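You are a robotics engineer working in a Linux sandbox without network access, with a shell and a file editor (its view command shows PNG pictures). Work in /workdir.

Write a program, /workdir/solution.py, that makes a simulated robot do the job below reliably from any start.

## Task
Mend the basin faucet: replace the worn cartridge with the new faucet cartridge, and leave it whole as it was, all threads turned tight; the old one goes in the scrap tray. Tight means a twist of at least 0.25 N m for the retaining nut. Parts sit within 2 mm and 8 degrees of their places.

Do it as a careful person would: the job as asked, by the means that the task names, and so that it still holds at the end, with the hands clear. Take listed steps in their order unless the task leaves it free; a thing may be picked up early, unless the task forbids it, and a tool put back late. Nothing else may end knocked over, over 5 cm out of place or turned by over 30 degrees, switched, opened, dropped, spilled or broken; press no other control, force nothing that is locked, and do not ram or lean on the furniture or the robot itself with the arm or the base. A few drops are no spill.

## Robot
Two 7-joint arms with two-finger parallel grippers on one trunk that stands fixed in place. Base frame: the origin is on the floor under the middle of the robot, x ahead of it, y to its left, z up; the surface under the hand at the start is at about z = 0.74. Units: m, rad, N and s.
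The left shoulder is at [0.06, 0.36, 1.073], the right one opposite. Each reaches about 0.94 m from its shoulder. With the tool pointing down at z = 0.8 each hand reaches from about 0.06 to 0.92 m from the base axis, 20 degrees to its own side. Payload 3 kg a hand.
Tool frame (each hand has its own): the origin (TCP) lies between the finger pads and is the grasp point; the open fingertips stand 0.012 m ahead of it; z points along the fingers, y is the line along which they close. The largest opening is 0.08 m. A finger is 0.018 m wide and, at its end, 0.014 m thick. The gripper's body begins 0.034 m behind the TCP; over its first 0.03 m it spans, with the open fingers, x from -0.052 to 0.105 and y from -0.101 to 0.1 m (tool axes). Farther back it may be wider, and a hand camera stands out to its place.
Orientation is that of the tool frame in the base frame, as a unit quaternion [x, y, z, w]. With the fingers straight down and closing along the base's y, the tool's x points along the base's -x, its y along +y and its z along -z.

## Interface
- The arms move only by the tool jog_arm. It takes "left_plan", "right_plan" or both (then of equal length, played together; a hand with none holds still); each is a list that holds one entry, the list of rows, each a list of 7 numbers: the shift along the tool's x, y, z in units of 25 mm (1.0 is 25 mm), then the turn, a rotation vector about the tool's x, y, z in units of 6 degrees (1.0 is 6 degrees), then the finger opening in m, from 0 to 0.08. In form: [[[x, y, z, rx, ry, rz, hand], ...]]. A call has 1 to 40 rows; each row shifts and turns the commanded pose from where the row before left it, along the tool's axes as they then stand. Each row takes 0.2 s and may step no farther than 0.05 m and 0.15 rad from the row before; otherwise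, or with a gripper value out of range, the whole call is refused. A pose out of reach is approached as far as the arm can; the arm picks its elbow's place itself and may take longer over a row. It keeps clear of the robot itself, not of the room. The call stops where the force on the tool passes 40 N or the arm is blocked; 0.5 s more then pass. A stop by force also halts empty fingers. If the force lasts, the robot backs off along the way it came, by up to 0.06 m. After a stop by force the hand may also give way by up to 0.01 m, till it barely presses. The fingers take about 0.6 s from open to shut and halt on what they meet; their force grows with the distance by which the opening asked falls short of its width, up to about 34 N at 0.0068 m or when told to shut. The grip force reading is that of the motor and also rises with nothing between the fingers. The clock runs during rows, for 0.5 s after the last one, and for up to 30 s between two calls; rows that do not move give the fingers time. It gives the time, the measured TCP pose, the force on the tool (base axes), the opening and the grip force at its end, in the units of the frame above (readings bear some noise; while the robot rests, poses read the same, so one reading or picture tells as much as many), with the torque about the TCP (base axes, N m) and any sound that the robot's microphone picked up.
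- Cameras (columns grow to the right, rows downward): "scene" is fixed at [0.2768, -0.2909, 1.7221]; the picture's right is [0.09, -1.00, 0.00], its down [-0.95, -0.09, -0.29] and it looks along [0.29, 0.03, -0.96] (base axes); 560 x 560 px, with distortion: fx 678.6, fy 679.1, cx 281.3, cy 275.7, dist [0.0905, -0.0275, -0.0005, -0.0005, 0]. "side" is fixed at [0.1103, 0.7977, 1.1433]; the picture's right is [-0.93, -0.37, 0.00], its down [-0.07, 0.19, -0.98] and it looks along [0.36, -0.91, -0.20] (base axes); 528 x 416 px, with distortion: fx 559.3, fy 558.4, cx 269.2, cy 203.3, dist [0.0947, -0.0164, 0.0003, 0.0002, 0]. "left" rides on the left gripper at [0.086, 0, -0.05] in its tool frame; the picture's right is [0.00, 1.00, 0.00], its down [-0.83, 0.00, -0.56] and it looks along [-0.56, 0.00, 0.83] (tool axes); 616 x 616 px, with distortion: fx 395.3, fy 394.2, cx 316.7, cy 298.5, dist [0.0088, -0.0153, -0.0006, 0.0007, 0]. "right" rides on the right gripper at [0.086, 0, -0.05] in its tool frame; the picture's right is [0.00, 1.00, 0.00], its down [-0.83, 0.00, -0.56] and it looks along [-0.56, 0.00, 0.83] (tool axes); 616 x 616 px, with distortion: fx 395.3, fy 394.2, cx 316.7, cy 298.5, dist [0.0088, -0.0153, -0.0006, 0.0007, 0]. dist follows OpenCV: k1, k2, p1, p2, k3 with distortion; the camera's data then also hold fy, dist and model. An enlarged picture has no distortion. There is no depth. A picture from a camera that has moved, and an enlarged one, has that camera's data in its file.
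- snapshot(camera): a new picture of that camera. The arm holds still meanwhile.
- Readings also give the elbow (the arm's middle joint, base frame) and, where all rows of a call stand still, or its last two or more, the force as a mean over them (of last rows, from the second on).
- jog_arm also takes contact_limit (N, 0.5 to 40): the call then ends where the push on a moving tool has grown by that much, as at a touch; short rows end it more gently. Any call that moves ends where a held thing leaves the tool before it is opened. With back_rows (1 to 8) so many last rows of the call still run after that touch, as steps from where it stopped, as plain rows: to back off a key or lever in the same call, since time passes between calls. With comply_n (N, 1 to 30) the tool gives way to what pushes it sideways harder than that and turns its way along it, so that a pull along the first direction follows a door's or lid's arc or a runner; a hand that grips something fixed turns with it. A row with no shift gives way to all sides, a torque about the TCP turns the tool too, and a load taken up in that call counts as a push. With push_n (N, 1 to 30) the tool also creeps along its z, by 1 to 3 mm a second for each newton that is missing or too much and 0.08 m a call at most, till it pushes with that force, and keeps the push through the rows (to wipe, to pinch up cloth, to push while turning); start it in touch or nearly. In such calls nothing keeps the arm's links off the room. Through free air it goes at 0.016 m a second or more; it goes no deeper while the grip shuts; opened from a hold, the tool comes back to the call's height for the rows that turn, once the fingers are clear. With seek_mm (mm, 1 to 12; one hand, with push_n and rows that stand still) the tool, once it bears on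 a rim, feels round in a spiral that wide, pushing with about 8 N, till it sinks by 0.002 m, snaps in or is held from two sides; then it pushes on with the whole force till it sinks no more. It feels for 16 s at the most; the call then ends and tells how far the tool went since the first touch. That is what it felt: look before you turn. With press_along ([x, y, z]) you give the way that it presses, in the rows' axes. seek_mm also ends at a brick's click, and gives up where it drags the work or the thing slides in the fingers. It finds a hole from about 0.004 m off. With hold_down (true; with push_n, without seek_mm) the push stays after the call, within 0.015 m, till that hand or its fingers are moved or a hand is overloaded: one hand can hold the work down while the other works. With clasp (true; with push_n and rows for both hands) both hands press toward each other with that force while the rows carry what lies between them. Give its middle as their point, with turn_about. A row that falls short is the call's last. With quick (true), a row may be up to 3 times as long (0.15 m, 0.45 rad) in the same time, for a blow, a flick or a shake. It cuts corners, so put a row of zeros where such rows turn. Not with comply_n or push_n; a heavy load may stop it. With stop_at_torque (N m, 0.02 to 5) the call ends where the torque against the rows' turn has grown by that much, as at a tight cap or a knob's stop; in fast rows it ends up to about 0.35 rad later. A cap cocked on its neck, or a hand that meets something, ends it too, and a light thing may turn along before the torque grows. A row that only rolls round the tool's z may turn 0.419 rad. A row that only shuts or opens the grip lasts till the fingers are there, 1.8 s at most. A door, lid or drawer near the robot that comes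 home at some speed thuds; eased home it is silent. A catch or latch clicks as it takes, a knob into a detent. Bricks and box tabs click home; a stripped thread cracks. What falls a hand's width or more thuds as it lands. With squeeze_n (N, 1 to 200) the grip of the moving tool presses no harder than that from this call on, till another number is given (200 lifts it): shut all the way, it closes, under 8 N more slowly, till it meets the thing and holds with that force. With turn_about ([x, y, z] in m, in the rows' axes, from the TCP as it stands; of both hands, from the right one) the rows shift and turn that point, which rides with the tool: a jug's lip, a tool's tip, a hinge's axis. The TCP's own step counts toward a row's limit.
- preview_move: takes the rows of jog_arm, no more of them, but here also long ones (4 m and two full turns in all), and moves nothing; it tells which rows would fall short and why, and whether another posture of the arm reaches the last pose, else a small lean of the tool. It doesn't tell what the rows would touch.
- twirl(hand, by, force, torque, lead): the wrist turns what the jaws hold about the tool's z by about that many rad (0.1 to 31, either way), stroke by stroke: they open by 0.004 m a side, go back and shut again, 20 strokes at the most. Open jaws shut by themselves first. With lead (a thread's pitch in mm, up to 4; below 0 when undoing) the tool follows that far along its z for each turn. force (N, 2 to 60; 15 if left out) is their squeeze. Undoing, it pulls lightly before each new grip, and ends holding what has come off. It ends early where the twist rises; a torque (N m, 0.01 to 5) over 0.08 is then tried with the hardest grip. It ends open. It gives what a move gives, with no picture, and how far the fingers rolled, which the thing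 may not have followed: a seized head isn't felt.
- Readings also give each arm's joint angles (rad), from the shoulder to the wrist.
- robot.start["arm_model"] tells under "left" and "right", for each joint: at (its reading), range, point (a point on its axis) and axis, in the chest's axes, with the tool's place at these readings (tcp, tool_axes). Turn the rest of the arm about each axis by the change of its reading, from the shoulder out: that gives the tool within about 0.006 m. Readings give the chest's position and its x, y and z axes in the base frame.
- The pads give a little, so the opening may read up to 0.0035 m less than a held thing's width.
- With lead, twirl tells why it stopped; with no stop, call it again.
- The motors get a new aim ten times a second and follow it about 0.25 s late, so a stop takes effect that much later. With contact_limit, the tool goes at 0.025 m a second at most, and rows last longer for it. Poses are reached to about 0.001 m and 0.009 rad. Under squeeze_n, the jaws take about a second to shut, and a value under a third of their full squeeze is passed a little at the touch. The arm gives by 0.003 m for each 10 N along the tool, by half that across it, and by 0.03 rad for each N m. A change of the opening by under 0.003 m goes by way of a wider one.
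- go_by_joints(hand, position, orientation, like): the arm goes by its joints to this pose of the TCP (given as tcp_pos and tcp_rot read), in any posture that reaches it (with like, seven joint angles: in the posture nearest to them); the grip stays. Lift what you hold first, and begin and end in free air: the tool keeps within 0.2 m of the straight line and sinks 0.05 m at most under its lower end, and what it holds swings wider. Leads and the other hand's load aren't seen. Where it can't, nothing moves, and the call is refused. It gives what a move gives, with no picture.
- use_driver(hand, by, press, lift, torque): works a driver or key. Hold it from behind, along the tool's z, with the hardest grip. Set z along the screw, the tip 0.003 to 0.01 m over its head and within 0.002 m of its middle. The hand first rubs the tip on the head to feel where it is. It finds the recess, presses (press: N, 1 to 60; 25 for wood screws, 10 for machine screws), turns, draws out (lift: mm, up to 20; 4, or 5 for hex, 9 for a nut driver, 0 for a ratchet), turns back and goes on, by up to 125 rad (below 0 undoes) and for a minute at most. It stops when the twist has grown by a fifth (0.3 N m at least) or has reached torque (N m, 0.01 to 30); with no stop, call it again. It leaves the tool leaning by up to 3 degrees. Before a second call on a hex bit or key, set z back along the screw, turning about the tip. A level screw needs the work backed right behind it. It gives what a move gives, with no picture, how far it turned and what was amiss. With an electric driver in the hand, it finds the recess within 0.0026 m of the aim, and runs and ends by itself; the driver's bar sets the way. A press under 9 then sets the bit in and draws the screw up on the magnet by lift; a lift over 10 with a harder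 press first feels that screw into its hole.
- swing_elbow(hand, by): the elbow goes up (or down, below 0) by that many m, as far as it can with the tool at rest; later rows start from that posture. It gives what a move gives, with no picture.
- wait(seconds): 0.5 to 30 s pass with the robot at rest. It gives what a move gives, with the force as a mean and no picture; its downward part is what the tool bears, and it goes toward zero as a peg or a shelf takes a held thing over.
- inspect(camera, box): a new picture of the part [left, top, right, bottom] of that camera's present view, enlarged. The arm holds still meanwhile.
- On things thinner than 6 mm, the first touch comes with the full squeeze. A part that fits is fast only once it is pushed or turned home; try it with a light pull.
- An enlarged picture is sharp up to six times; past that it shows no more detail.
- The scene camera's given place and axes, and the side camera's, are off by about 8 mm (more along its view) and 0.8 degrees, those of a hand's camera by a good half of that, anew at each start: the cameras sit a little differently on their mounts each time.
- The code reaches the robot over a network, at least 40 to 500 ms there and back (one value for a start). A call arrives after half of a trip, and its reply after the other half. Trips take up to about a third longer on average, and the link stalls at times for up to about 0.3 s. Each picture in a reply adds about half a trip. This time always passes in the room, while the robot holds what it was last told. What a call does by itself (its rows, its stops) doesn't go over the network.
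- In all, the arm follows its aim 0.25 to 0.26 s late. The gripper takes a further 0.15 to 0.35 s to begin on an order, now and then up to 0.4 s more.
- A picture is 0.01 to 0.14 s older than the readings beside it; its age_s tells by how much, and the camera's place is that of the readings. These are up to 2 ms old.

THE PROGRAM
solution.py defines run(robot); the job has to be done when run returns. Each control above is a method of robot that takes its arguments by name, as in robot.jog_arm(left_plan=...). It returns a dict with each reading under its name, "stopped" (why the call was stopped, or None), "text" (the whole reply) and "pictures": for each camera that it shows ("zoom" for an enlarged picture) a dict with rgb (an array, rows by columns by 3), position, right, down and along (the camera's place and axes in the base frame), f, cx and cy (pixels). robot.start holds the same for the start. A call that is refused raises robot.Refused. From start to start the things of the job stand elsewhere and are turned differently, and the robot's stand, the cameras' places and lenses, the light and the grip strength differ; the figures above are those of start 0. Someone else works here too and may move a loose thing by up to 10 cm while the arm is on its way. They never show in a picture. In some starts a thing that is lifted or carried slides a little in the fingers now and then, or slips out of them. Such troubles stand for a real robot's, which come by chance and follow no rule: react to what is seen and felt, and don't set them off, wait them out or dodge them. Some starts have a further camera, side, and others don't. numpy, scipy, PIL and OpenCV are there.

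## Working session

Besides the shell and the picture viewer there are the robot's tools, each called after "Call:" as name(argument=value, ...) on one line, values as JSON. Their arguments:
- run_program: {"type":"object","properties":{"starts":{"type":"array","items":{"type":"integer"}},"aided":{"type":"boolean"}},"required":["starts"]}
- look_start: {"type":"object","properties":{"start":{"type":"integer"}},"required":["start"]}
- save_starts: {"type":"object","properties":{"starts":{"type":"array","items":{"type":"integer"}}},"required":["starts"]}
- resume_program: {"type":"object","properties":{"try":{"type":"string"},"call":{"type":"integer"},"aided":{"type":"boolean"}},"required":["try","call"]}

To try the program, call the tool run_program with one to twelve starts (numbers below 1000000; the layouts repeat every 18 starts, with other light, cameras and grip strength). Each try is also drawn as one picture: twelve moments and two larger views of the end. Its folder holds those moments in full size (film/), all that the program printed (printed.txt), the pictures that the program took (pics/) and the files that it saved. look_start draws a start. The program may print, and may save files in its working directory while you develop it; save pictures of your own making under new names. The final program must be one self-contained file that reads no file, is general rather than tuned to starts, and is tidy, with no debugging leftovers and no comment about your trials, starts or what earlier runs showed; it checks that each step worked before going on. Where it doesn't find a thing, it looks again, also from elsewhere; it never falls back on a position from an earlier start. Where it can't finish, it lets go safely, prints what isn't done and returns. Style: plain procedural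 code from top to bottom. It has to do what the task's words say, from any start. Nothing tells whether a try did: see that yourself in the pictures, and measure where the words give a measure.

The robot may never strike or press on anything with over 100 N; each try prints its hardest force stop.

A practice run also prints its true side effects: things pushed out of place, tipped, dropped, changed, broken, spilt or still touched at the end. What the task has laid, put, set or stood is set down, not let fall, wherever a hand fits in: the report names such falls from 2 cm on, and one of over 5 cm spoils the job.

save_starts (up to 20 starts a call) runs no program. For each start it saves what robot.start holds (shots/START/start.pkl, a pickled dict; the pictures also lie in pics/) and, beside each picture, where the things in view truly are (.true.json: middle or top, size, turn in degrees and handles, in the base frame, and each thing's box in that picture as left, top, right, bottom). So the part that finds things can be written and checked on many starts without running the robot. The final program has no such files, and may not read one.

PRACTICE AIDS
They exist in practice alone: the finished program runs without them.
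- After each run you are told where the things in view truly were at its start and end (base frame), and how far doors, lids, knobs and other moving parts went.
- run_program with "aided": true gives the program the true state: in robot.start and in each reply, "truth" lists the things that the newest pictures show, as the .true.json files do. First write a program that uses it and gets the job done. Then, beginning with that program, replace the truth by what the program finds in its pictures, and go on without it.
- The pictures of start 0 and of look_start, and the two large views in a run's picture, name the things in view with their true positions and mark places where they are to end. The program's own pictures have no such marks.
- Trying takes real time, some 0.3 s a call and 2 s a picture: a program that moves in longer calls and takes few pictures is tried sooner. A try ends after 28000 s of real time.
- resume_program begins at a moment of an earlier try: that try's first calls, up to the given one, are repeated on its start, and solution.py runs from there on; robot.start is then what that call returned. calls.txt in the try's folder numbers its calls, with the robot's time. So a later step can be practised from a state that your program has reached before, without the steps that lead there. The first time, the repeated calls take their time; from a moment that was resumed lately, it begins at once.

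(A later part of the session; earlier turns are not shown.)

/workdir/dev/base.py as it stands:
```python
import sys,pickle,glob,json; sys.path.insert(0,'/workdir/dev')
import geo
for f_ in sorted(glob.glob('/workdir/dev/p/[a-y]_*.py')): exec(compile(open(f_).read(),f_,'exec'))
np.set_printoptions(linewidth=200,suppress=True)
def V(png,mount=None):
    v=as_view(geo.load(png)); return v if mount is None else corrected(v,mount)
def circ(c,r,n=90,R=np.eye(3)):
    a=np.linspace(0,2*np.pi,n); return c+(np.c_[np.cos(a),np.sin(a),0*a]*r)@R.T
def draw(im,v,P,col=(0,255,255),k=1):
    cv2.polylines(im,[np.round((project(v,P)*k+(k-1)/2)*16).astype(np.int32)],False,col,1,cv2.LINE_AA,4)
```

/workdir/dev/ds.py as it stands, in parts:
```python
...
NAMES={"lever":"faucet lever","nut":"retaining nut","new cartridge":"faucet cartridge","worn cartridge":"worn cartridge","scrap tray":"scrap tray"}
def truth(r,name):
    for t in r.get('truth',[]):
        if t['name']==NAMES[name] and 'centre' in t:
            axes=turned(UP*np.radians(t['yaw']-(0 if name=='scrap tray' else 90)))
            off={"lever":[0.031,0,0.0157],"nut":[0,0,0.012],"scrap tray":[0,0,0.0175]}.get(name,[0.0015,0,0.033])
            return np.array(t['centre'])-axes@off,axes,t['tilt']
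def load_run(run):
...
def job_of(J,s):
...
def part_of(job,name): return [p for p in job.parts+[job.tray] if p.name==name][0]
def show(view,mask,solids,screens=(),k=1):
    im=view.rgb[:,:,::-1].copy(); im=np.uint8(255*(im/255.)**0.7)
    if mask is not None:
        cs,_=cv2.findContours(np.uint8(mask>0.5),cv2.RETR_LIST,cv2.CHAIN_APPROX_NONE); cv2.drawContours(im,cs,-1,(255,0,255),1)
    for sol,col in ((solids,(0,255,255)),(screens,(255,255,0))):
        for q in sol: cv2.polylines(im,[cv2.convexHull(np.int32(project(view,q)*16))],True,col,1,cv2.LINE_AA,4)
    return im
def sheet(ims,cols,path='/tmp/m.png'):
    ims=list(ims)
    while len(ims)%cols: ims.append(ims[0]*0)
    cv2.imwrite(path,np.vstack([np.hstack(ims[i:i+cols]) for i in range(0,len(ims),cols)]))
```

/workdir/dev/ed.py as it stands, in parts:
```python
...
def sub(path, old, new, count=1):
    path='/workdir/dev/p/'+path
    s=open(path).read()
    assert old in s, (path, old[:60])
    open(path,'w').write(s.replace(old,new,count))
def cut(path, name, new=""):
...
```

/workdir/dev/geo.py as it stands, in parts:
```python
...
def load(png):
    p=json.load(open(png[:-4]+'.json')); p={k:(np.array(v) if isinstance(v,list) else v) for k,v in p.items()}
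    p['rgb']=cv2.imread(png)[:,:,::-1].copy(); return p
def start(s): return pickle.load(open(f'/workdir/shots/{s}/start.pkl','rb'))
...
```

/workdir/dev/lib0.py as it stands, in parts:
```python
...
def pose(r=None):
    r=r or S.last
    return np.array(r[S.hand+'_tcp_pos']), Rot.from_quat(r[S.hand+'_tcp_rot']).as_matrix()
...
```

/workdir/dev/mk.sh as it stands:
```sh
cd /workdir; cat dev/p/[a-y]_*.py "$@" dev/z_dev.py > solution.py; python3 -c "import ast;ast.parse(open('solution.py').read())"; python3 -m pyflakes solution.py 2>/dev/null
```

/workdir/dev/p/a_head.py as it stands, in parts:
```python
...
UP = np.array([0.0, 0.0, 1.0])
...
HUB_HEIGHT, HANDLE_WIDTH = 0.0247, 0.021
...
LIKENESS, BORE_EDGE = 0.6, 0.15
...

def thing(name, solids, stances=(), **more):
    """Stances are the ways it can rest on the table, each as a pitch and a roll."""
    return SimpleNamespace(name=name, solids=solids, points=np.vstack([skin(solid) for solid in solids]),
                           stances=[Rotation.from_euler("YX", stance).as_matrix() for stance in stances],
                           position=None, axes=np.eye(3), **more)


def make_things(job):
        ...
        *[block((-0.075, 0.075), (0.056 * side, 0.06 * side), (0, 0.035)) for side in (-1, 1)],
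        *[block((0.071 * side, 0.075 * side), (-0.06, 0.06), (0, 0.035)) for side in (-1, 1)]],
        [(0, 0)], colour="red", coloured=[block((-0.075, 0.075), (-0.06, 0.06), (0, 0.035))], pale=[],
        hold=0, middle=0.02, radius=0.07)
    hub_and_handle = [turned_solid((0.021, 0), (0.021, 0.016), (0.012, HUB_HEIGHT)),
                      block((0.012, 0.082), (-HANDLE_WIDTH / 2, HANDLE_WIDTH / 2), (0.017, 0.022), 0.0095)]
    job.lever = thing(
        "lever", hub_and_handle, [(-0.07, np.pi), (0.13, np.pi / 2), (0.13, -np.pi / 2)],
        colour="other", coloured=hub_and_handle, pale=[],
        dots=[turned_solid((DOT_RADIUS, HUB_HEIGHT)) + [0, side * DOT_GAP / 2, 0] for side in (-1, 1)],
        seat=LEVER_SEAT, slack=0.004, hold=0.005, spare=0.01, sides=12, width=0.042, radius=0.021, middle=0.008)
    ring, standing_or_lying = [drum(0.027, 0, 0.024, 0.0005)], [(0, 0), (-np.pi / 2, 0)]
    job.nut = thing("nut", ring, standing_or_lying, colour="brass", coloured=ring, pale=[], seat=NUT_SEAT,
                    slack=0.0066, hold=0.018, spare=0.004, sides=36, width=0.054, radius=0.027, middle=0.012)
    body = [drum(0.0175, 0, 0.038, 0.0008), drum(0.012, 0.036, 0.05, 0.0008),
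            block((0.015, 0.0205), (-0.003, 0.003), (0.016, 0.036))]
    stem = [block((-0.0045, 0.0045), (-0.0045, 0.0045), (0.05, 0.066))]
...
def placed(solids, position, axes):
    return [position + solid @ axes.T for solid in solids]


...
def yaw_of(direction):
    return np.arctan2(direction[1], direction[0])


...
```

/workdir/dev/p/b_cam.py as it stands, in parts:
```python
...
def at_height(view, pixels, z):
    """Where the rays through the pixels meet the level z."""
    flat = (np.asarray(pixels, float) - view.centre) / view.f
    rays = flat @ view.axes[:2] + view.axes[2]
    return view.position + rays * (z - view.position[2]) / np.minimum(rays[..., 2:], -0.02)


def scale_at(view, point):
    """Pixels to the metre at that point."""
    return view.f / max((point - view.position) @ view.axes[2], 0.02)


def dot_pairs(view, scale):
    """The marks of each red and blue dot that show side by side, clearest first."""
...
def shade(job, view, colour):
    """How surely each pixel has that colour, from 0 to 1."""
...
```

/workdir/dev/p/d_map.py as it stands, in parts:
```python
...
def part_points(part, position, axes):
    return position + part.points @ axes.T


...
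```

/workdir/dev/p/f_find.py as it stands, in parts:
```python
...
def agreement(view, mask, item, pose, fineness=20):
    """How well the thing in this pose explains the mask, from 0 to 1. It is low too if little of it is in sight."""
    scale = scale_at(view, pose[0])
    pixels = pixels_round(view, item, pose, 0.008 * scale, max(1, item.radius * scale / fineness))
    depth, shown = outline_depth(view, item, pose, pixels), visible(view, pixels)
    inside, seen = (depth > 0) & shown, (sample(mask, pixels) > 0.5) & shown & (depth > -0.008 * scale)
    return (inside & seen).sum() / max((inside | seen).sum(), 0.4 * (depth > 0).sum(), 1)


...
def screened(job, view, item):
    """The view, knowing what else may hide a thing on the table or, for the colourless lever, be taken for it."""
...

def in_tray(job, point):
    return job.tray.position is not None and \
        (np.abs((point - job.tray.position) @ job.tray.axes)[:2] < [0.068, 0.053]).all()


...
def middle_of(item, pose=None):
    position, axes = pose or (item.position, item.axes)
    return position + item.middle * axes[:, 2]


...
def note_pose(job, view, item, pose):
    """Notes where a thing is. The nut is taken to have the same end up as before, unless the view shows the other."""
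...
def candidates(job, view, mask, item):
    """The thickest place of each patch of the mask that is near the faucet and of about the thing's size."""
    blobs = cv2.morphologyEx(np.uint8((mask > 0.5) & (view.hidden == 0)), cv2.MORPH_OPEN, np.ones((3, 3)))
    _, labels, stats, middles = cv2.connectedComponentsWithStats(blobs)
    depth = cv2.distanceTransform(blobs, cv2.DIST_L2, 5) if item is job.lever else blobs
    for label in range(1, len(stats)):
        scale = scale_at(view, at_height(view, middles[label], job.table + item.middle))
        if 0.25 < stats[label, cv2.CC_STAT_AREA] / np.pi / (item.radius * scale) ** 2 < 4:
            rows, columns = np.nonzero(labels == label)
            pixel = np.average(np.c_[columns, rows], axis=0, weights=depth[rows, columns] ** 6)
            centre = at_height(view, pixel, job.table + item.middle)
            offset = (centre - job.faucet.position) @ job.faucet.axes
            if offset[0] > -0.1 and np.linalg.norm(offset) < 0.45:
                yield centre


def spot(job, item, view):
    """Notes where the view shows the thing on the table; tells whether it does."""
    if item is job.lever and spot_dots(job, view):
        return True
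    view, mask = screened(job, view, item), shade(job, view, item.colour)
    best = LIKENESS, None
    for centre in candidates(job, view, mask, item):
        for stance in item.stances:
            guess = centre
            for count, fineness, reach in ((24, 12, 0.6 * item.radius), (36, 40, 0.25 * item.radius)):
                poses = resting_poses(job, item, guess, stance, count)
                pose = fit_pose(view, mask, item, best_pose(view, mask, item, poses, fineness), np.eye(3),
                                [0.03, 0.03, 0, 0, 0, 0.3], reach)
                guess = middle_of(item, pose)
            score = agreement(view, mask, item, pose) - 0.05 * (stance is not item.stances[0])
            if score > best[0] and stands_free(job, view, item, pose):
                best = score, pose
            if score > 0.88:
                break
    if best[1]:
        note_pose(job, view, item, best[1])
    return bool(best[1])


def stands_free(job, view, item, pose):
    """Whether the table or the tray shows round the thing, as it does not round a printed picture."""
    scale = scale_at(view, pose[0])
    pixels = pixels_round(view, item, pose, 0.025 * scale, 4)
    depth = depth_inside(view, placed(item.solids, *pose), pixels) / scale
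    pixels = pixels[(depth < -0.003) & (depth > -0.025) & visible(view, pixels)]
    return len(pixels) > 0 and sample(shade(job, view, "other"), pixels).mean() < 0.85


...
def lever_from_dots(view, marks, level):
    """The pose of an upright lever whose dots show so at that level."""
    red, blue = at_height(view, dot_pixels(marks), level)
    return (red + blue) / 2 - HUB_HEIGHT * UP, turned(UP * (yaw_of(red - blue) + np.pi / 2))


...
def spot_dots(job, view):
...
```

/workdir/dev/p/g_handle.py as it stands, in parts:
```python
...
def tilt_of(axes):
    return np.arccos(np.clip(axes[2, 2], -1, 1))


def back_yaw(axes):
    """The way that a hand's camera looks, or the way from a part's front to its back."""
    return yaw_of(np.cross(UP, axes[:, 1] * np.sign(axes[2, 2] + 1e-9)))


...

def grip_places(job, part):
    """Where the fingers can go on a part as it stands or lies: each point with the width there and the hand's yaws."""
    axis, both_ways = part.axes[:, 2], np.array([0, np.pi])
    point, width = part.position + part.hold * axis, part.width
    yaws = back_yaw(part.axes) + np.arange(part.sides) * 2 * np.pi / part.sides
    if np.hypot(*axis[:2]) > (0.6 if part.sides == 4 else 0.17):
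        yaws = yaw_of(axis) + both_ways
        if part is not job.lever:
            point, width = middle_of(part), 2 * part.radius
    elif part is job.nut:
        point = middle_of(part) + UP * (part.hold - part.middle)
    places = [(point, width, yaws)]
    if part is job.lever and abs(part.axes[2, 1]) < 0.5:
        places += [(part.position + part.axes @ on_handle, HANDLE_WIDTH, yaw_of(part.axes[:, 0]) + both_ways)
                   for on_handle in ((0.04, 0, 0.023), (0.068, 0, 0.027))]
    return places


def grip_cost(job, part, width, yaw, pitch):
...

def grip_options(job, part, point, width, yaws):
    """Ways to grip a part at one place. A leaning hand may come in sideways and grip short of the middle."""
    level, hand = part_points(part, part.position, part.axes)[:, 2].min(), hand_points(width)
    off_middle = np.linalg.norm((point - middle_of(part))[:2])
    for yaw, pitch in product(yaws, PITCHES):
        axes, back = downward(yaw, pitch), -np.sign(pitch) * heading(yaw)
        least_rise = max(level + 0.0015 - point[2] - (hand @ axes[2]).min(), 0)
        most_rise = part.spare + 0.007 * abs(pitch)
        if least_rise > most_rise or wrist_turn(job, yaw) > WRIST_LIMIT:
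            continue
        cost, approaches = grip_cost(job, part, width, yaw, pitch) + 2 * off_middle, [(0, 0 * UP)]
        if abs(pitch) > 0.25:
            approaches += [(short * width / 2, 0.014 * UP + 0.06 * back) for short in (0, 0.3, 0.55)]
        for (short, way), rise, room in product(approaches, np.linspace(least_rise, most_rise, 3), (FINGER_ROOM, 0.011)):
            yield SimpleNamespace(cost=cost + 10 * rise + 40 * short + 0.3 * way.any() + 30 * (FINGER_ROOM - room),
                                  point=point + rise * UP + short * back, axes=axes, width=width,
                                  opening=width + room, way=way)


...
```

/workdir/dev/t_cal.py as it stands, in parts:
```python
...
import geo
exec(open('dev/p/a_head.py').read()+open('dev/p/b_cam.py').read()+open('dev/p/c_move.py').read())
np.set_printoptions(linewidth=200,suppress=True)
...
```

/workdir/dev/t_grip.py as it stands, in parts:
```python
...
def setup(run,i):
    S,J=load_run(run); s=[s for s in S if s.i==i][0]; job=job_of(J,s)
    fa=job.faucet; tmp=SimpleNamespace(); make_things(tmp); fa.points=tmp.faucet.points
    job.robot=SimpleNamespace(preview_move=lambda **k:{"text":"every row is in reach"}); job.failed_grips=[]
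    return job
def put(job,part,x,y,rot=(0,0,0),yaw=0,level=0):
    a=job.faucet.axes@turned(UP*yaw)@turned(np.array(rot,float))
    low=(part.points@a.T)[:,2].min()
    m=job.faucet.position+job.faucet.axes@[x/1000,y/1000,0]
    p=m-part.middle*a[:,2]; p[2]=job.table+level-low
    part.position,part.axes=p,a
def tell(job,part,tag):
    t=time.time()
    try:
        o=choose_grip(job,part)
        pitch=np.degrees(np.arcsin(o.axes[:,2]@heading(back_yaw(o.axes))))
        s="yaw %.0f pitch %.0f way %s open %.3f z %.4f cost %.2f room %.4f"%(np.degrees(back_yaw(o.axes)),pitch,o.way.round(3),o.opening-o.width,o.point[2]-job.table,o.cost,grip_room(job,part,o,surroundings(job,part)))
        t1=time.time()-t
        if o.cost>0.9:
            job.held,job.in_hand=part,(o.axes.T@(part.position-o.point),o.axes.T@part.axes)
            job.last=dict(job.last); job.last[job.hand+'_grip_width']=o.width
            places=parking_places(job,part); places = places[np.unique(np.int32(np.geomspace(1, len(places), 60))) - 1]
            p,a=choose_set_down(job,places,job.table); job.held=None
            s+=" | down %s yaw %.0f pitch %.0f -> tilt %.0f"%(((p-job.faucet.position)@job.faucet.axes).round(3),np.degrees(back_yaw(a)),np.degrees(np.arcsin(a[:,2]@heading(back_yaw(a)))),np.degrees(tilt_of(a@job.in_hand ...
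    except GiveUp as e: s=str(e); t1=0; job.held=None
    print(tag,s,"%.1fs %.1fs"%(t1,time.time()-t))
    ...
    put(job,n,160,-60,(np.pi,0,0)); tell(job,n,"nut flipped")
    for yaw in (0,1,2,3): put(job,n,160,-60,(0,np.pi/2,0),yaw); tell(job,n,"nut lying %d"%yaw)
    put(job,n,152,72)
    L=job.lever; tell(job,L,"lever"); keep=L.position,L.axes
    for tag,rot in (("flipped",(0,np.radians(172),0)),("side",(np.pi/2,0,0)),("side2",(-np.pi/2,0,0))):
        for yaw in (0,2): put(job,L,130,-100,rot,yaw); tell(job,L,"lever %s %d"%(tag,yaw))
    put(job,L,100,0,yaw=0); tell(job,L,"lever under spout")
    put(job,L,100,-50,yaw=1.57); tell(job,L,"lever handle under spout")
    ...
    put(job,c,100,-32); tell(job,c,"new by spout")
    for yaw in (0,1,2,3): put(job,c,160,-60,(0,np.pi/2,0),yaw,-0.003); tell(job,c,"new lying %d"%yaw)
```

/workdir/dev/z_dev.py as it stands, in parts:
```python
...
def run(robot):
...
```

```bash
cd /workdir; python3 - <<'E'
s=open('dev/t_grip.py').read()
s=s.replace('fa.points=tmp.faucet.points','fa.points=tmp.faucet.points; fa.solids=tmp.faucet.solids')
s=s.replace('job.robot=SimpleNamespace(preview_move','job.robot=SimpleNamespace(start=pickle.load(open("shots/%d/start.pkl"%(int(run.split("start")[1])%18),"rb")),preview_move')
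s=s.replace('''(("flipped",(0,np.radians(172),0)),("side",(np.pi/2,0,0)),("side2",(-np.pi/2,0,0)))''','''zip(("flipped","side","side2"),[Rotation.from_matrix(m).as_rotvec() for m in L.stances])''')
s=s.replace('''    put(job,L,100,0,yaw=0);''','''    put(job,L,141,12,yaw=0.19); tell(job,L,"lever before spout")
    put(job,L,70,-50,Rotation.from_matrix(L.stances[0]).as_rotvec(),-0.5); tell(job,L,"lever flipped by spout")
    put(job,L,100,0,yaw=0);''')
s=s.replace('"yaw %.0f pitch %.0f way %s open %.3f','"w %.3f yaw %.0f pitch %.0f way %s open %.3f').replace('%(np.degrees(back_yaw(o.axes)),pitch','%(o.width,np.degrees(back_yaw(o.axes)),pitch').replace("o.way.round(3)","int(o.way.any())").replace(",yaw,-0.003)",",yaw)").replace('(0,np.pi/2,0),yaw)','(0,-np.pi/2,0),yaw)')
open('dev/t_grip.py','w').write(s)
E
python3 dev/t_grip.py
cat > dev/t_spot.py <<'E'
exec(open('/workdir/dev/ds.py').read())
import time,sys
def test(run,calls,name,draw=True):
    S,J=load_run('runs/'+run); ims=[]
    for s in S:
        if s.i not in calls: continue
        job=job_of(J,s); tmp=SimpleNamespace(); make_things(tmp); job.faucet.solids=tmp.faucet.solids
        it=part_of(job,name); t0=time.time(); r=spot(job,it,s.view); t=truth(s.reply,name)
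        tc=[q for q in s.reply['truth'] if q['name']==NAMES[name] and 'centre' in q]
        v=screened(job,s.view,it); m=shade(job,s.view,it.colour)
        print(run,s.i,r,'tilt %.0f'%np.degrees(tilt_of(it.axes)),'agree %.2f'%agreement(v,m,it,(it.position,it.axes)),tc and (tc[0]['tilt'],((it.position+it.axes@{'lever':[0.031,0,0.0157],'nut':[0,0,.012]}.get(name,[.0015,0,.033])-tc[0]['centre'])*1000).round(1)),'%.1fs'%(time.time()-t0))
        im=show(s.view,m*(v.hidden==0),placed(it.solids,it.position,it.axes) if r else [])
        ims.append(cv2.resize(im,(400,400)))
    return ims
if __name__=="__main__":
    ims=test('031_start0',range(45,66),'lever')[:4]+test('031_start11',range(44,54),'lever')[:2]+test('031_start14',range(44,54),'lever')[:2]+test('031_start6',range(172,176),'worn cartridge')[:1]
    sheet(ims,3)
E
python3 dev/t_spot.py
```

```text
[340, 352, 573, 573, 3792, 3158] 1010
nut 152 72 w 0.054 yaw 10 pitch 0 way 0 open 0.022 z 0.0180 cost 0.04 room 0.0040 1.1s 1.1s
nut 101 4 w 0.054 yaw 100 pitch -57 way 1 open 0.022 z 0.0290 cost 1.95 room 0.0040 | down [ 0.167 -0.081  0.029] yaw 85 pitch -57 -> tilt 0 32.7s 37.6s
nut 92 -67 w 0.054 yaw -60 pitch 6 way 0 open 0.022 z 0.0180 cost 1.03 room 0.0040 | down [ 0.088 -0.096  0.018] yaw -55 pitch 6 -> tilt 0 6.0s 10.1s
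nut 120 0 w 0.054 yaw 100 pitch -57 way 1 open 0.022 z 0.0254 cost 1.59 room 0.0035 | down [ 0.168 -0.073  0.025] yaw 85 pitch -57 -> tilt 0 23.7s 29.3s
nut 80 0 the fingers can't get at the nut 0.0s 62.4s
nut 70 0 the fingers can't get at the nut 0.0s 61.0s
nut 70 -30 w 0.054 yaw 140 pitch -57 way 1 open 0.022 z 0.0290 cost 2.70 room 0.0008 | down [ 0.166 -0.088  0.029] yaw 85 pitch -57 -> tilt 0 54.3s 58.6s
nut 70 -50 w 0.054 yaw -50 pitch 34 way 1 open 0.022 z 0.0262 cost 2.11 room 0.0037 | down [ 0.096 -0.109  0.026] yaw -55 pitch 34 -> tilt 0 84.9s 88.2s
nut 0 -102 w 0.054 yaw -100 pitch 0 way 0 open 0.022 z 0.0220 cost 0.10 room 0.0020 4.5s 4.5s
nut flipped w 0.054 yaw 0 pitch 34 way 0 open 0.022 z 0.0180 cost 2.16 room 0.0040 | down [ 0.146 -0.122  0.027] yaw 15 pitch -57 -> tilt 88 1.0s 4.2s
nut lying 0 w 0.054 yaw 0 pitch 6 way 0 open 0.022 z 0.0270 cost 2.02 room 0.0040 | down [ 0.144 -0.105  0.027] yaw -105 pitch 6 -> tilt 90 1.1s 4.9s
nut lying 1 w 0.054 yaw 58 pitch -57 way 0 open 0.022 z 0.0270 cost 1.24 room 0.0040 | down [ 0.063 -0.136  0.015] yaw 5 pitch 34 -> tilt 2 0.2s 3.9s
nut lying 2 w 0.054 yaw -65 pitch 34 way 0 open 0.022 z 0.0270 cost 1.16 room 0.0040 | down [ 0.168 -0.073  0.015] yaw 85 pitch -52 -> tilt 4 0.2s 3.6s
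nut lying 3 w 0.054 yaw -8 pitch 34 way 0 open 0.022 z 0.0270 cost 1.15 room 0.0040 | down [ 0.168 -0.073  0.015] yaw 85 pitch -52 -> tilt 4 0.2s 3.9s
lever w 0.042 yaw 74 pitch 0 way 0 open 0.022 z 0.0135 cost 0.10 room 0.0040 0.4s 0.4s
lever flipped 0 w 0.042 yaw -90 pitch 34 way 0 open 0.022 z 0.0278 cost 2.25 room 0.0040 | down [ 0.157 -0.144  0.021] yaw -5 pitch -57 -> tilt 88 0.6s 5.1s
lever flipped 2 w 0.042 yaw 25 pitch -57 way 0 open 0.022 z 0.0297 cost 2.33 room 0.0032 | down [ 0.108 -0.148  0.021] yaw -105 pitch 34 -> tilt 88 2.0s 5.8s
lever side 0 w 0.042 yaw -90 pitch 34 way 0 open 0.022 z 0.0281 cost 1.24 room 0.0040 | down [ 0.144 -0.168  0.015] yaw -5 pitch -52 -> tilt 4 0.3s 4.4s
lever side 2 w 0.042 yaw 25 pitch -57 way 0 open 0.022 z 0.0380 cost 2.64 room 0.0040 | down [ 0.06  -0.137  0.038] yaw 5 pitch -57 -> tilt 90 2.2s 6.7s
lever side2 0 w 0.042 yaw -90 pitch -23 way 0 open 0.022 z 0.0274 cost 1.74 room 0.0040 | down [ 0.107 -0.142  0.019] yaw -55 pitch 34 -> tilt 33 1.3s 5.5s
lever side2 2 w 0.042 yaw 25 pitch -57 way 0 open 0.022 z 0.0380 cost 1.41 room 0.0020 | down [ 0.113 -0.15   0.015] yaw -55 pitch 34 -> tilt 2 1.4s 5.8s
lever before spout w 0.021 yaw 11 pitch 17 way 1 open 0.022 z 0.0270 cost 1.50 room 0.0040 | down [ 0.127 -0.152  0.027] yaw -55 pitch 17 -> tilt 0 0.8s 5.0s
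lever flipped by spout w 0.042 yaw 92 pitch -52 way 0 open 0.022 z 0.0370 cost 3.41 room 0.0040 | down [ 0.147 -0.123  0.022] yaw -105 pitch 34 -> tilt 92 6.7s 11.6s
lever under spout w 0.021 yaw 0 pitch 17 way 1 open 0.022 z 0.0270 cost 1.50 room 0.0040 | down [ 0.127 -0.152  0.027] yaw -55 pitch 17 -> tilt 0 0.9s 5.3s
lever handle under spout w 0.042 yaw 90 pitch -23 way 1 open 0.022 z 0.0161 cost 1.51 room 0.0040 | down [ 0.055 -0.136  0.016] yaw 5 pitch -23 -> tilt 0 2.0s 6.0s
new w 0.009 yaw 0 pitch 0 way 0 open 0.022 z 0.0630 cost 0.00 room 0.0040 0.2s 0.2s
new by spout w 0.009 yaw 90 pitch 0 way 0 open 0.022 z 0.0630 cost 0.09 room 0.0040 0.2s 0.2s
new lying 0 w 0.035 yaw 0 pitch 6 way 0 open 0.022 z 0.0175 cost 2.02 room 0.0040 | down [ 0.16  -0.089  0.017] yaw 95 pitch 6 -> tilt 90 1.1s 5.5s
new lying 1 w 0.035 yaw 58 pitch -57 way 0 open 0.022 z 0.0275 cost 1.34 room 0.0040 | down [ 0.087 -0.071  0.024] yaw -45 pitch 34 -> tilt 2 0.4s 5.7s
new lying 2 w 0.035 yaw -65 pitch 34 way 0 open 0.022 z 0.0175 cost 1.16 room 0.0040 | down [ 0.144 -0.041  0.024] yaw 105 pitch -57 -> tilt 2 0.2s 5.3s
new lying 3 w 0.035 yaw -8 pitch 34 way 0 open 0.022 z 0.0175 cost 1.15 room 0.0040 | down [ 0.144 -0.041  0.024] yaw 105 pitch -57 -> tilt 2 0.2s 5.6s
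031_start0 46 True tilt 90 agree 0.80 (175, array([ 2.3, -3.9,  5. ])) 6.8s
031_start0 48 True tilt 90 agree 0.75 (175, array([-2.7,  2.8,  5. ])) 6.3s
031_start0 50 True tilt 0 agree 0.00 (175, array([53.2, 21.3,  3.7])) 0.3s
031_start0 52 True tilt 176 agree 0.89 (175, array([-0.5,  0. ,  0.2])) 4.6s
031_start0 54 True tilt 176 agree 0.90 (175, array([-4.9, -3.3,  0.2])) 5.4s
031_start0 56 True tilt 176 agree 0.92 (175, array([0.2, 0.6, 0.2])) 3.0s
031_start0 58 True tilt 176 agree 0.93 (175, array([ 37.7, 396.2,   0.2])) 8.2s
031_start0 60 True tilt 0 agree 0.02 (175, array([64.6, 77.8,  3.7])) 0.6s
031_start0 62 True tilt 0 agree 0.11 (175, array([46.1, 16.1,  3.7])) 0.3s
031_start0 64 True tilt 0 agree 0.10 (175, array([46.1, 17.1,  3.7])) 0.5s
031_start11 46 True tilt 176 agree 0.75 (175, array([-1.8, -2.2,  0.2])) 6.6s
031_start11 48 True tilt 176 agree 0.96 (175, array([ 1.5, -0.6,  0.2])) 1.1s
031_start11 50 True tilt 176 agree 0.85 (175, array([ 31.7, -10.2,   0.2])) 7.0s
031_start11 52 True tilt 0 agree 0.00 (175, array([123.3,  51. ,   3.7])) 0.5s
031_start14 46 True tilt 176 agree 0.86 (175, array([-0.4,  0.5,  0.1])) 7.8s
031_start14 48 True tilt 176 agree 0.96 (175, array([-0. ,  0.4,  0.1])) 1.7s
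031_start14 50 False tilt 0 agree 0.00 (175, array([84.3,  5.6,  3.7])) 5.3s
031_start14 52 True tilt 176 agree 0.84 (175, array([-0. ,  0.6,  0.1])) 4.5s
031_start6 173 True tilt 90 agree 0.84 (0, array([  4.6, -15.1, -16.1])) 4.4s
031_start6 174 True tilt 90 agree 0.85 (0, array([  5.2, -14.9, -16.1])) 4.7s
031_start6 175 True tilt 90 agree 0.83 (0, array([  6.9, -14.7, -16.1])) 3.1s
```

View /tmp/m.png

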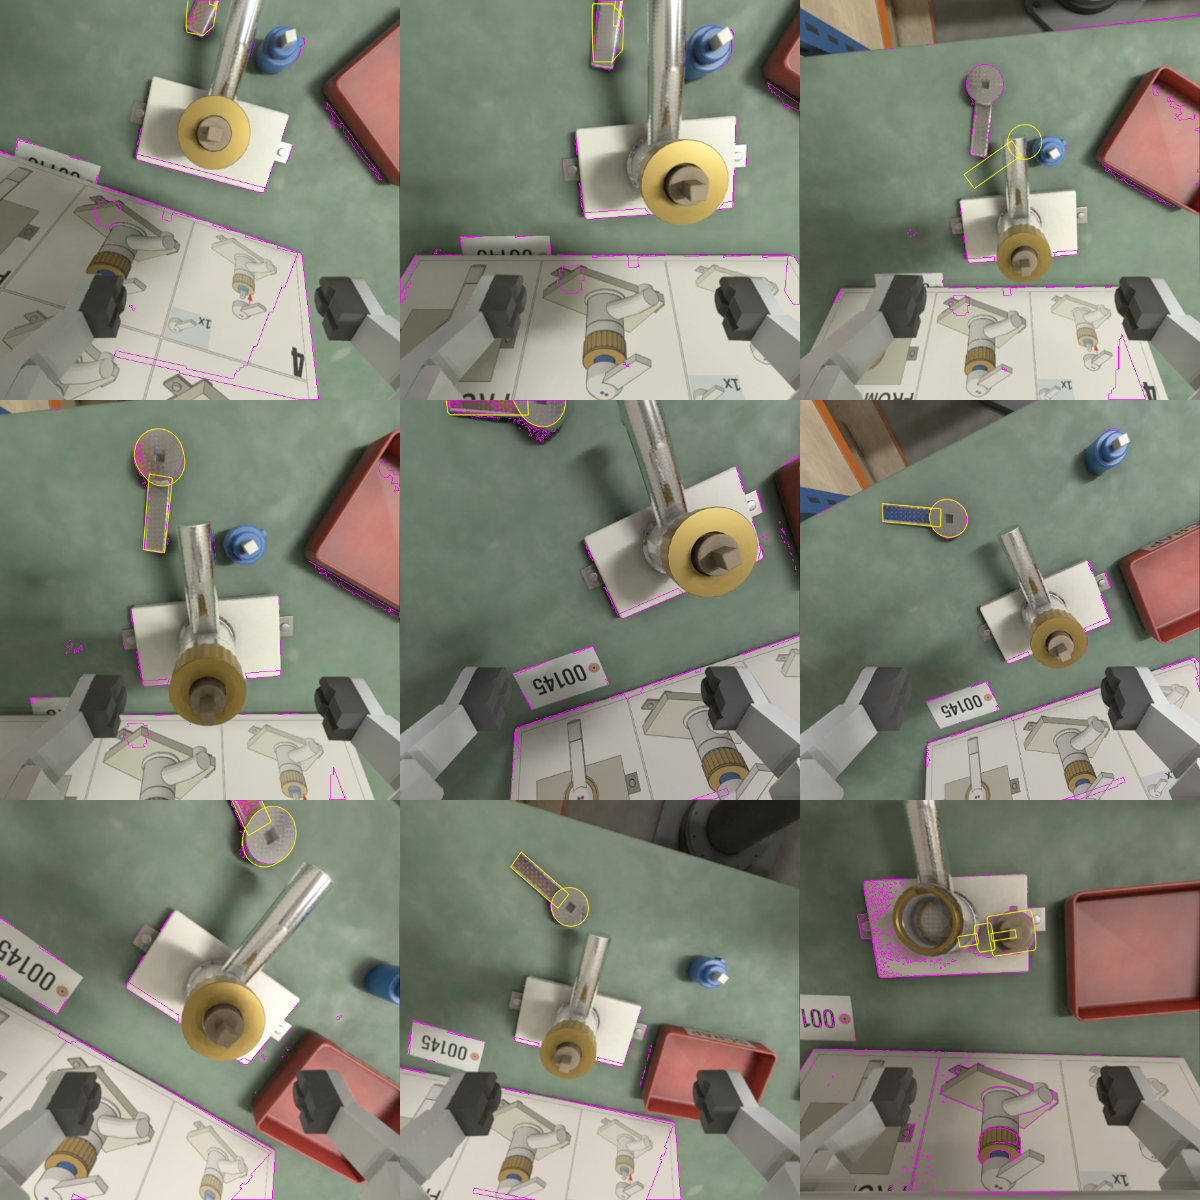

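```bash
cd /workdir; cat > /tmp/edit2.py <<'E'
exec(open('/workdir/dev/ed.py').read())
sub('f_find.py','''    return (inside & seen).sum() / max((inside | seen).sum(), 0.4 * (depth > 0).sum(), 1)''','''    return (inside & seen).sum() / max((inside | seen).sum(), item.least_shown * (depth > 0).sum(), 1)''')
sub('a_head.py','def thing(name, solids, stances=(), **more):','def thing(name, solids, stances=(), least_shown=0.4, **more):')
sub('a_head.py','position=None, axes=np.eye(3), **more)','least_shown=least_shown, position=None, axes=np.eye(3), **more)')
sub('a_head.py','colour="other", coloured=hub_and_handle, pale=[],','colour="other", coloured=hub_and_handle, pale=[], least_shown=0.75,')
sub('f_find.py','''    if item is job.lever and spot_dots(job, view):
        return True
    view, mask = screened(job, view, item), shade(job, view, item.colour)
    best = LIKENESS, None
    for centre in candidates(job, view, mask, item):
''','''    view, mask = screened(job, view, item), shade(job, view, item.colour)
    upright = upright_levers(job, view) if item is job.lever else []
    best = LIKENESS, None
    for centre in candidates(job, view, mask, item):
        dotted = [pose for pose in upright if np.linalg.norm((pose[0] - centre)[:2]) < item.radius]
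        if dotted:
            best = 1, dotted[0]
            break
''')
sub('f_find.py','''    if best[1]:
        note_pose(job, view, item, best[1])
    return bool(best[1])
''','''    pose = best[1] or next(iter(upright), None)
    if pose:
        note_pose(job, view, item, pose)
    return bool(pose)
''')
cut('f_find.py','spot_dots','''
def upright_levers(job, view):
    """The lever's pose for each pair of dots that shows near the faucet."""
    level = job.table + HUB_HEIGHT
    poses = [lever_from_dots(view, marks, level)
             for marks in dot_pairs(view, scale_at(view, at_height(view, view.centre, level)))]
    return [pose for pose in poses if in_work_area(job, pose[0])]
''')
sub('f_find.py','''            offset = (centre - job.faucet.position) @ job.faucet.axes
            if offset[0] > -0.1 and np.linalg.norm(offset) < 0.45:
                yield centre
''','''            if in_work_area(job, centre):
                yield centre
''')
sub('f_find.py','''def in_tray(job, point):''','''def in_work_area(job, point):
    offset = (point - job.faucet.position) @ job.faucet.axes
    return offset[0] > -0.09 and np.linalg.norm(offset) < 0.45


def in_tray(job, point):''')
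sub('f_find.py','''    """Whether the table or the tray shows round the thing, as it does not round a printed picture."""
''','''    """Whether the thing is clear of the faucet's body and the ground shows round it, unlike round a printed picture."""
    if np.linalg.norm((part_points(item, *pose) - job.faucet.position)[:, :2], axis=1).min() < 0.021:
        return False
''')
cut('g_handle.py','grip_places','''
def grip_places(job, part):
    """Where the fingers can go on a part as it stands or lies: a point, how much higher, the width, the hand's yaws."""
    axis, both_ways = part.axes[:, 2], np.array([0, np.pi])
    point, width = part.position + part.hold * axis, part.width
    yaws = back_yaw(part.axes) + np.arange(part.sides) * 2 * np.pi / part.sides
    if np.hypot(*axis[:2]) > (0.6 if part.sides == 4 else 0.17):
        yaws = yaw_of(axis) + both_ways
        if part is not job.lever:
            point, width = middle_of(part), 2 * part.radius
    elif part is job.nut:
        point = middle_of(part) + UP * (part.hold - part.middle)
    places = [(point, part.spare if axis[2] > 0.6 else 0.004, width, yaws)]
    if part is job.lever and abs(part.axes[2, 1]) < 0.5:
        places += [(part.position + part.axes @ on_handle, 0.002 if axis[2] > 0 else 0.01, HANDLE_WIDTH,
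                    yaw_of(part.axes[:, 0]) + both_ways) for on_handle in ((0.04, 0, 0.023), (0.068, 0, 0.027))]
    return places
''')
sub('g_handle.py','def grip_options(job, part, point, width, yaws):','def grip_options(job, part, point, spare, width, yaws):')
sub('g_handle.py','most_rise = part.spare + 0.007','most_rise = spare + 0.007')
E
python3 /tmp/edit2.py; sed -i 's/^    sheet(ims,3)/    pass/' dev/t_spot.py; python3 dev/t_spot.py; sed -i 's/for x,y in ((152,72).*/for x,y in ():/' dev/t_grip.py; python3 dev/t_grip.py | grep lever
```

```text
031_start0 46 False tilt 0 agree 0.00 (175, array([113. ,  34.2, 127.7])) 5.6s
031_start0 48 True tilt 90 agree 0.75 (175, array([-2.7,  2.8,  5. ])) 6.7s
031_start0 50 True tilt 176 agree 0.96 (175, array([-0.4,  0.3,  0.2])) 3.5s
031_start0 52 True tilt 176 agree 0.89 (175, array([-0.5,  0. ,  0.2])) 3.7s
031_start0 54 True tilt 176 agree 0.72 (175, array([ 16.5, 417.2,   0.2])) 6.5s
031_start0 56 True tilt 176 agree 0.92 (175, array([0.2, 0.6, 0.2])) 2.9s
031_start0 58 True tilt 176 agree 0.62 (175, array([ 33.9, 396.4,   0.2])) 10.2s
031_start0 60 True tilt 0 agree 0.01 (175, array([64.6, 77.8,  3.7])) 7.9s
031_start0 62 True tilt 176 agree 0.91 (175, array([-0.6, -0. ,  0.2])) 3.9s
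031_start0 64 True tilt 176 agree 0.90 (175, array([-0.4,  0.2,  0.2])) 4.1s
031_start11 46 False tilt 0 agree 0.00 (175, array([104.4,  14.7,   3.8])) 8.0s
031_start11 48 True tilt 176 agree 0.96 (175, array([ 1.5, -0.6,  0.2])) 1.6s
031_start11 50 False tilt 0 agree 0.00 (175, array([104.4,  14.7,   3.8])) 7.0s
031_start11 52 True tilt 176 agree 0.84 (175, array([ 0.6, -0.5,  0.2])) 5.3s
031_start14 46 True tilt 176 agree 0.76 (175, array([-0.3,  0.5,  0.1])) 8.0s
031_start14 48 True tilt 176 agree 0.96 (175, array([-0. ,  0.4,  0.1])) 1.7s
031_start14 50 False tilt 0 agree 0.00 (175, array([84.3,  5.6,  3.7])) 7.0s
031_start14 52 True tilt 176 agree 0.84 (175, array([-0. ,  0.6,  0.1])) 5.0s
031_start6 173 True tilt 0 agree 0.78 (0, array([ 0.5,  0.3, -2.1])) 6.1s
031_start6 174 True tilt 0 agree 0.79 (0, array([ 0.5,  0.2, -2.1])) 5.8s
031_start6 175 True tilt 90 agree 0.83 (0, array([  6.9, -14.7, -16.1])) 3.2s
lever w 0.042 yaw 74 pitch 0 way 0 open 0.022 z 0.0135 cost 0.10 room 0.0040 0.6s 0.6s
lever flipped 0 w 0.042 yaw -90 pitch 34 way 0 open 0.022 z 0.0248 cost 2.22 room 0.0040 | down [ 0.16  -0.144  0.021] yaw -5 pitch -57 -> tilt 88 0.9s 6.4s
lever flipped 2 w 0.042 yaw 25 pitch -57 way 0 open 0.022 z 0.0317 cost 2.35 room 0.0032 | down [ 0.108 -0.15   0.021] yaw -105 pitch 34 -> tilt 88 3.1s 8.4s
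lever side 0 w 0.042 yaw -90 pitch 34 way 0 open 0.022 z 0.0292 cost 1.25 room 0.0040 | down [ 0.143 -0.168  0.015] yaw -5 pitch -52 -> tilt 4 0.7s 5.8s
lever side 2 w 0.042 yaw 25 pitch -57 way 0 open 0.022 z 0.0320 cost 2.58 room 0.0040 | down [ 0.164 -0.145  0.032] yaw 5 pitch -57 -> tilt 90 2.3s 7.6s
lever side2 0 w 0.042 yaw -90 pitch -23 way 0 open 0.022 z 0.0244 cost 1.71 room 0.0040 | down [ 0.106 -0.14   0.017] yaw -55 pitch 34 -> tilt 33 1.7s 7.1s
lever side2 2 w 0.042 yaw 25 pitch -57 way 0 open 0.022 z 0.0320 cost 1.35 room 0.0016 | down [ 0.11  -0.145  0.015] yaw -55 pitch 34 -> tilt 2 1.4s 7.2s
lever before spout w 0.021 yaw 11 pitch 17 way 1 open 0.022 z 0.0270 cost 1.50 room 0.0040 | down [ 0.127 -0.152  0.027] yaw -55 pitch 17 -> tilt 0 1.0s 5.8s
lever flipped by spout w 0.021 yaw -28 pitch 0 way 0 open 0.022 z 0.0135 cost 3.88 room 0.0040 | down [ 0.158 -0.142  0.013] yaw -85 pitch 0 -> tilt 176 14.9s 19.9s
lever under spout w 0.021 yaw 0 pitch 17 way 1 open 0.022 z 0.0270 cost 1.50 room 0.0040 | down [ 0.127 -0.152  0.027] yaw -55 pitch 17 -> tilt 0 0.9s 5.7s
lever handle under spout w 0.042 yaw 90 pitch -23 way 1 open 0.022 z 0.0161 cost 1.51 room 0.0040 | down [ 0.055 -0.136  0.016] yaw 5 pitch -23 -> tilt 0 2.0s 6.5s
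```

```bash
cd /workdir; sed -i 's/axis=1).min() < 0.021:/axis=1).min() < 0.024:/' dev/p/f_find.py; python3 dev/t_spot.py | tail -1; sh dev/mk.sh dev/x_drop.py
```

```text
031_start6 175 True tilt 90 agree 0.83 (0, array([  6.9, -14.7, -16.1])) 3.7s
```

Call:
run_program(starts=[0,11,14], aided=true)

```text
start 0: the program ran to its end; ended at 602 s after 222 calls; force stops 2, the hardest at 40 N; side effects: none; picture: runs/035_start0/film.png
truly, at the start (base frame, m): faucet cartridge middle [0.546, -0.277, 0.773], turned -152.0 degrees; retaining nut middle [0.64, -0.32, 0.839], turned -90.0 degrees; faucet lever middle [0.609, -0.32, 0.88], turned -90.0 degrees; worn cartridge middle [0.638, -0.32, 0.843], turned -90.0 degrees; scrap tray top [0.554, -0.123, 0.744], turned -123.0 degrees; number zero tile middle [0.525, 0.017, 0.789], turned -90.0 degrees; number three tile middle [0.525, 0.058, 0.789], turned -90.0 degrees; number nine tile middle [0.525, 0.099, 0.789], turned -90.0 degrees; number one tile middle [0.525, 0.14, 0.789], turned -90.0 degrees; oak number board middle [0.65, 0.14, 0.757], turned -90.0 degrees; scrap tray middle [0.554, -0.123, 0.757], turned -123.0 degrees; number six tile middle [0.525, 0.181, 0.789], turned -90.0 degrees; tile holder middle [0.525, 0.14, 0.754], turned -90.0 degrees; number zero tile middle [0.525, 0.222, 0.789], turned -90.0 degrees; measuring jug middle [0.22, -0.773, 1.02], turned 180.0 degrees; number eight tile middle [0.525, 0.263, 0.789], turned -90.0 degrees
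truly, at the end (base frame, m): faucet cartridge middle [0.546, -0.277, 0.773], turned -152.0 degrees; retaining nut middle [0.64, -0.32, 0.843], turned -169.0 degrees; faucet lever middle [0.464, -0.426, 0.756], turned -1.0 degrees; worn cartridge middle [0.638, -0.32, 0.843], turned -90.0 degrees; scrap tray top [0.554, -0.123, 0.744], turned -123.0 degrees; number six tile middle [0.525, 0.181, 0.789], turned -90.0 degrees; number zero tile middle [0.525, 0.222, 0.789], turned -90.0 degrees; number one tile middle [0.525, 0.14, 0.789], turned -90.0 degrees; number eight tile middle [0.525, 0.263, 0.789], turned -90.0 degrees; number nine tile middle [0.525, 0.099, 0.789], turned -90.0 degrees; number three tile middle [0.525, 0.058, 0.789], turned -90.0 degrees; number zero tile middle [0.525, 0.017, 0.789], turned -90.0 degrees; tile holder middle [0.525, 0.14, 0.754], turned -90.0 degrees
Stopped: the nut would not lift: stopped in row 3 (right hand): the force on the tool passed its limit at 40 N (the readings are from after the stop); the commanded pose is now the measured one
Not done: take the nut off; put the worn cartridge in the scrap tray; put the new cartridge in; screw the nut tight; press the lever on

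start 11: the program ran to its end; ended at 356 s after 126 calls; force stops 0; side effects: none; picture: runs/035_start11/film.png
truly, at the start (base frame, m): faucet cartridge middle [0.496, -0.187, 0.773], turned -179.0 degrees; retaining nut middle [0.64, -0.32, 0.839], turned -90.0 degrees; faucet lever middle [0.609, -0.32, 0.88], turned -90.0 degrees; worn cartridge middle [0.638, -0.32, 0.843], turned -90.0 degrees; scrap tray top [0.675, -0.13, 0.744], turned -87.0 degrees; number zero tile middle [0.525, 0.017, 0.789], turned -90.0 degrees; number three tile middle [0.525, 0.058, 0.789], turned -90.0 degrees; number nine tile middle [0.525, 0.099, 0.789], turned -90.0 degrees; number one tile middle [0.525, 0.14, 0.789], turned -90.0 degrees; number six tile middle [0.525, 0.181, 0.789], turned -90.0 degrees; tile holder middle [0.525, 0.14, 0.754], turned -90.0 degrees; oak number board middle [0.65, 0.14, 0.757], turned -90.0 degrees; number zero tile middle [0.525, 0.222, 0.789], turned -90.0 degrees; scrap tray middle [0.675, -0.13, 0.757], turned -87.0 degrees; number eight tile middle [0.525, 0.263, 0.789], turned -90.0 degrees; measuring jug middle [0.22, -0.773, 1.02], turned 180.0 degrees
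truly, at the end (base frame, m): faucet cartridge middle [0.463, -0.186, 0.773], turned -177.0 degrees; retaining nut middle [0.64, -0.32, 0.839], turned -90.0 degrees; faucet lever middle [0.511, -0.15, 0.756], turned 167.0 degrees; worn cartridge middle [0.638, -0.32, 0.843], turned -90.0 degrees; scrap tray top [0.675, -0.13, 0.744], turned -87.0 degrees; number zero tile middle [0.525, 0.017, 0.789], turned -90.0 degrees; number three tile middle [0.525, 0.058, 0.789], turned -90.0 degrees; scrap tray middle [0.675, -0.13, 0.757], turned -87.0 degrees; number nine tile middle [0.525, 0.099, 0.789], turned -90.0 degrees; number one tile middle [0.525, 0.14, 0.789], turned -90.0 degrees; tile holder middle [0.525, 0.14, 0.754], turned -90.0 degrees; number six tile middle [0.525, 0.181, 0.789], turned -90.0 degrees; oak number board middle [0.65, 0.14, 0.757], turned -90.0 degrees; number zero tile middle [0.525, 0.222, 0.789], turned -90.0 degrees; number eight tile middle [0.525, 0.263, 0.789], turned -90.0 degrees
Stopped: the arm kept bumping into something: stopped in row 3 (right hand): the arm was blocked (forearm on something outside); the commanded pose is now the measured one
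Not done: take the lever off; take the nut off; put the worn cartridge in the scrap tray; put the new cartridge in; screw the nut tight; press the lever on

start 14: the program ran to its end; ended at 810 s after 309 calls; force stops 0; side effects: none; picture: runs/035_start14/film.png
truly, at the start (base frame, m): faucet cartridge middle [0.434, -0.181, 0.773], turned -111.0 degrees; retaining nut middle [0.54, -0.32, 0.839], turned -90.0 degrees; faucet lever middle [0.509, -0.32, 0.88], turned -90.0 degrees; worn cartridge middle [0.538, -0.32, 0.843], turned -90.0 degrees; scrap tray top [0.575, -0.13, 0.744], turned -87.0 degrees; number zero tile middle [0.425, 0.017, 0.789], turned -90.0 degrees; number three tile middle [0.425, 0.058, 0.789], turned -90.0 degrees; number nine tile middle [0.425, 0.099, 0.789], turned -90.0 degrees; number one tile middle [0.425, 0.14, 0.789], turned -90.0 degrees; measuring jug middle [0.12, -0.773, 1.02], turned 180.0 degrees; scrap tray middle [0.575, -0.13, 0.757], turned -87.0 degrees; number six tile middle [0.425, 0.181, 0.789], turned -90.0 degrees; oak number board middle [0.55, 0.14, 0.757], turned -90.0 degrees; tile holder middle [0.425, 0.14, 0.754], turned -90.0 degrees; leaflet middle [0.769, -0.346, 0.873], turned -88.0 degrees; number zero tile middle [0.425, 0.222, 0.789], turned -90.0 degrees
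truly, at the end (base frame, m): faucet cartridge middle [0.431, -0.343, 0.756], turned -93.0 degrees; retaining nut middle [0.35, -0.193, 0.752], turned 88.0 degrees; faucet lever middle [0.418, -0.499, 0.756], turned -20.0 degrees; worn cartridge middle [0.574, -0.131, 0.777], turned -95.0 degrees; scrap tray top [0.575, -0.13, 0.744], turned -87.0 degrees; number one tile middle [0.425, 0.14, 0.789], turned -90.0 degrees; number nine tile middle [0.425, 0.099, 0.789], turned -90.0 degrees; number six tile middle [0.425, 0.181, 0.789], turned -90.0 degrees; number three tile middle [0.425, 0.058, 0.789], turned -90.0 degrees; number zero tile middle [0.425, 0.222, 0.789], turned -90.0 degrees; number zero tile middle [0.425, 0.017, 0.789], turned -90.0 degrees; tile holder middle [0.425, 0.14, 0.754], turned -90.0 degrees
Stopped: the fingers can't get at the new cartridge
Not done: put the new cartridge in; screw the nut tight; press the lever on
```

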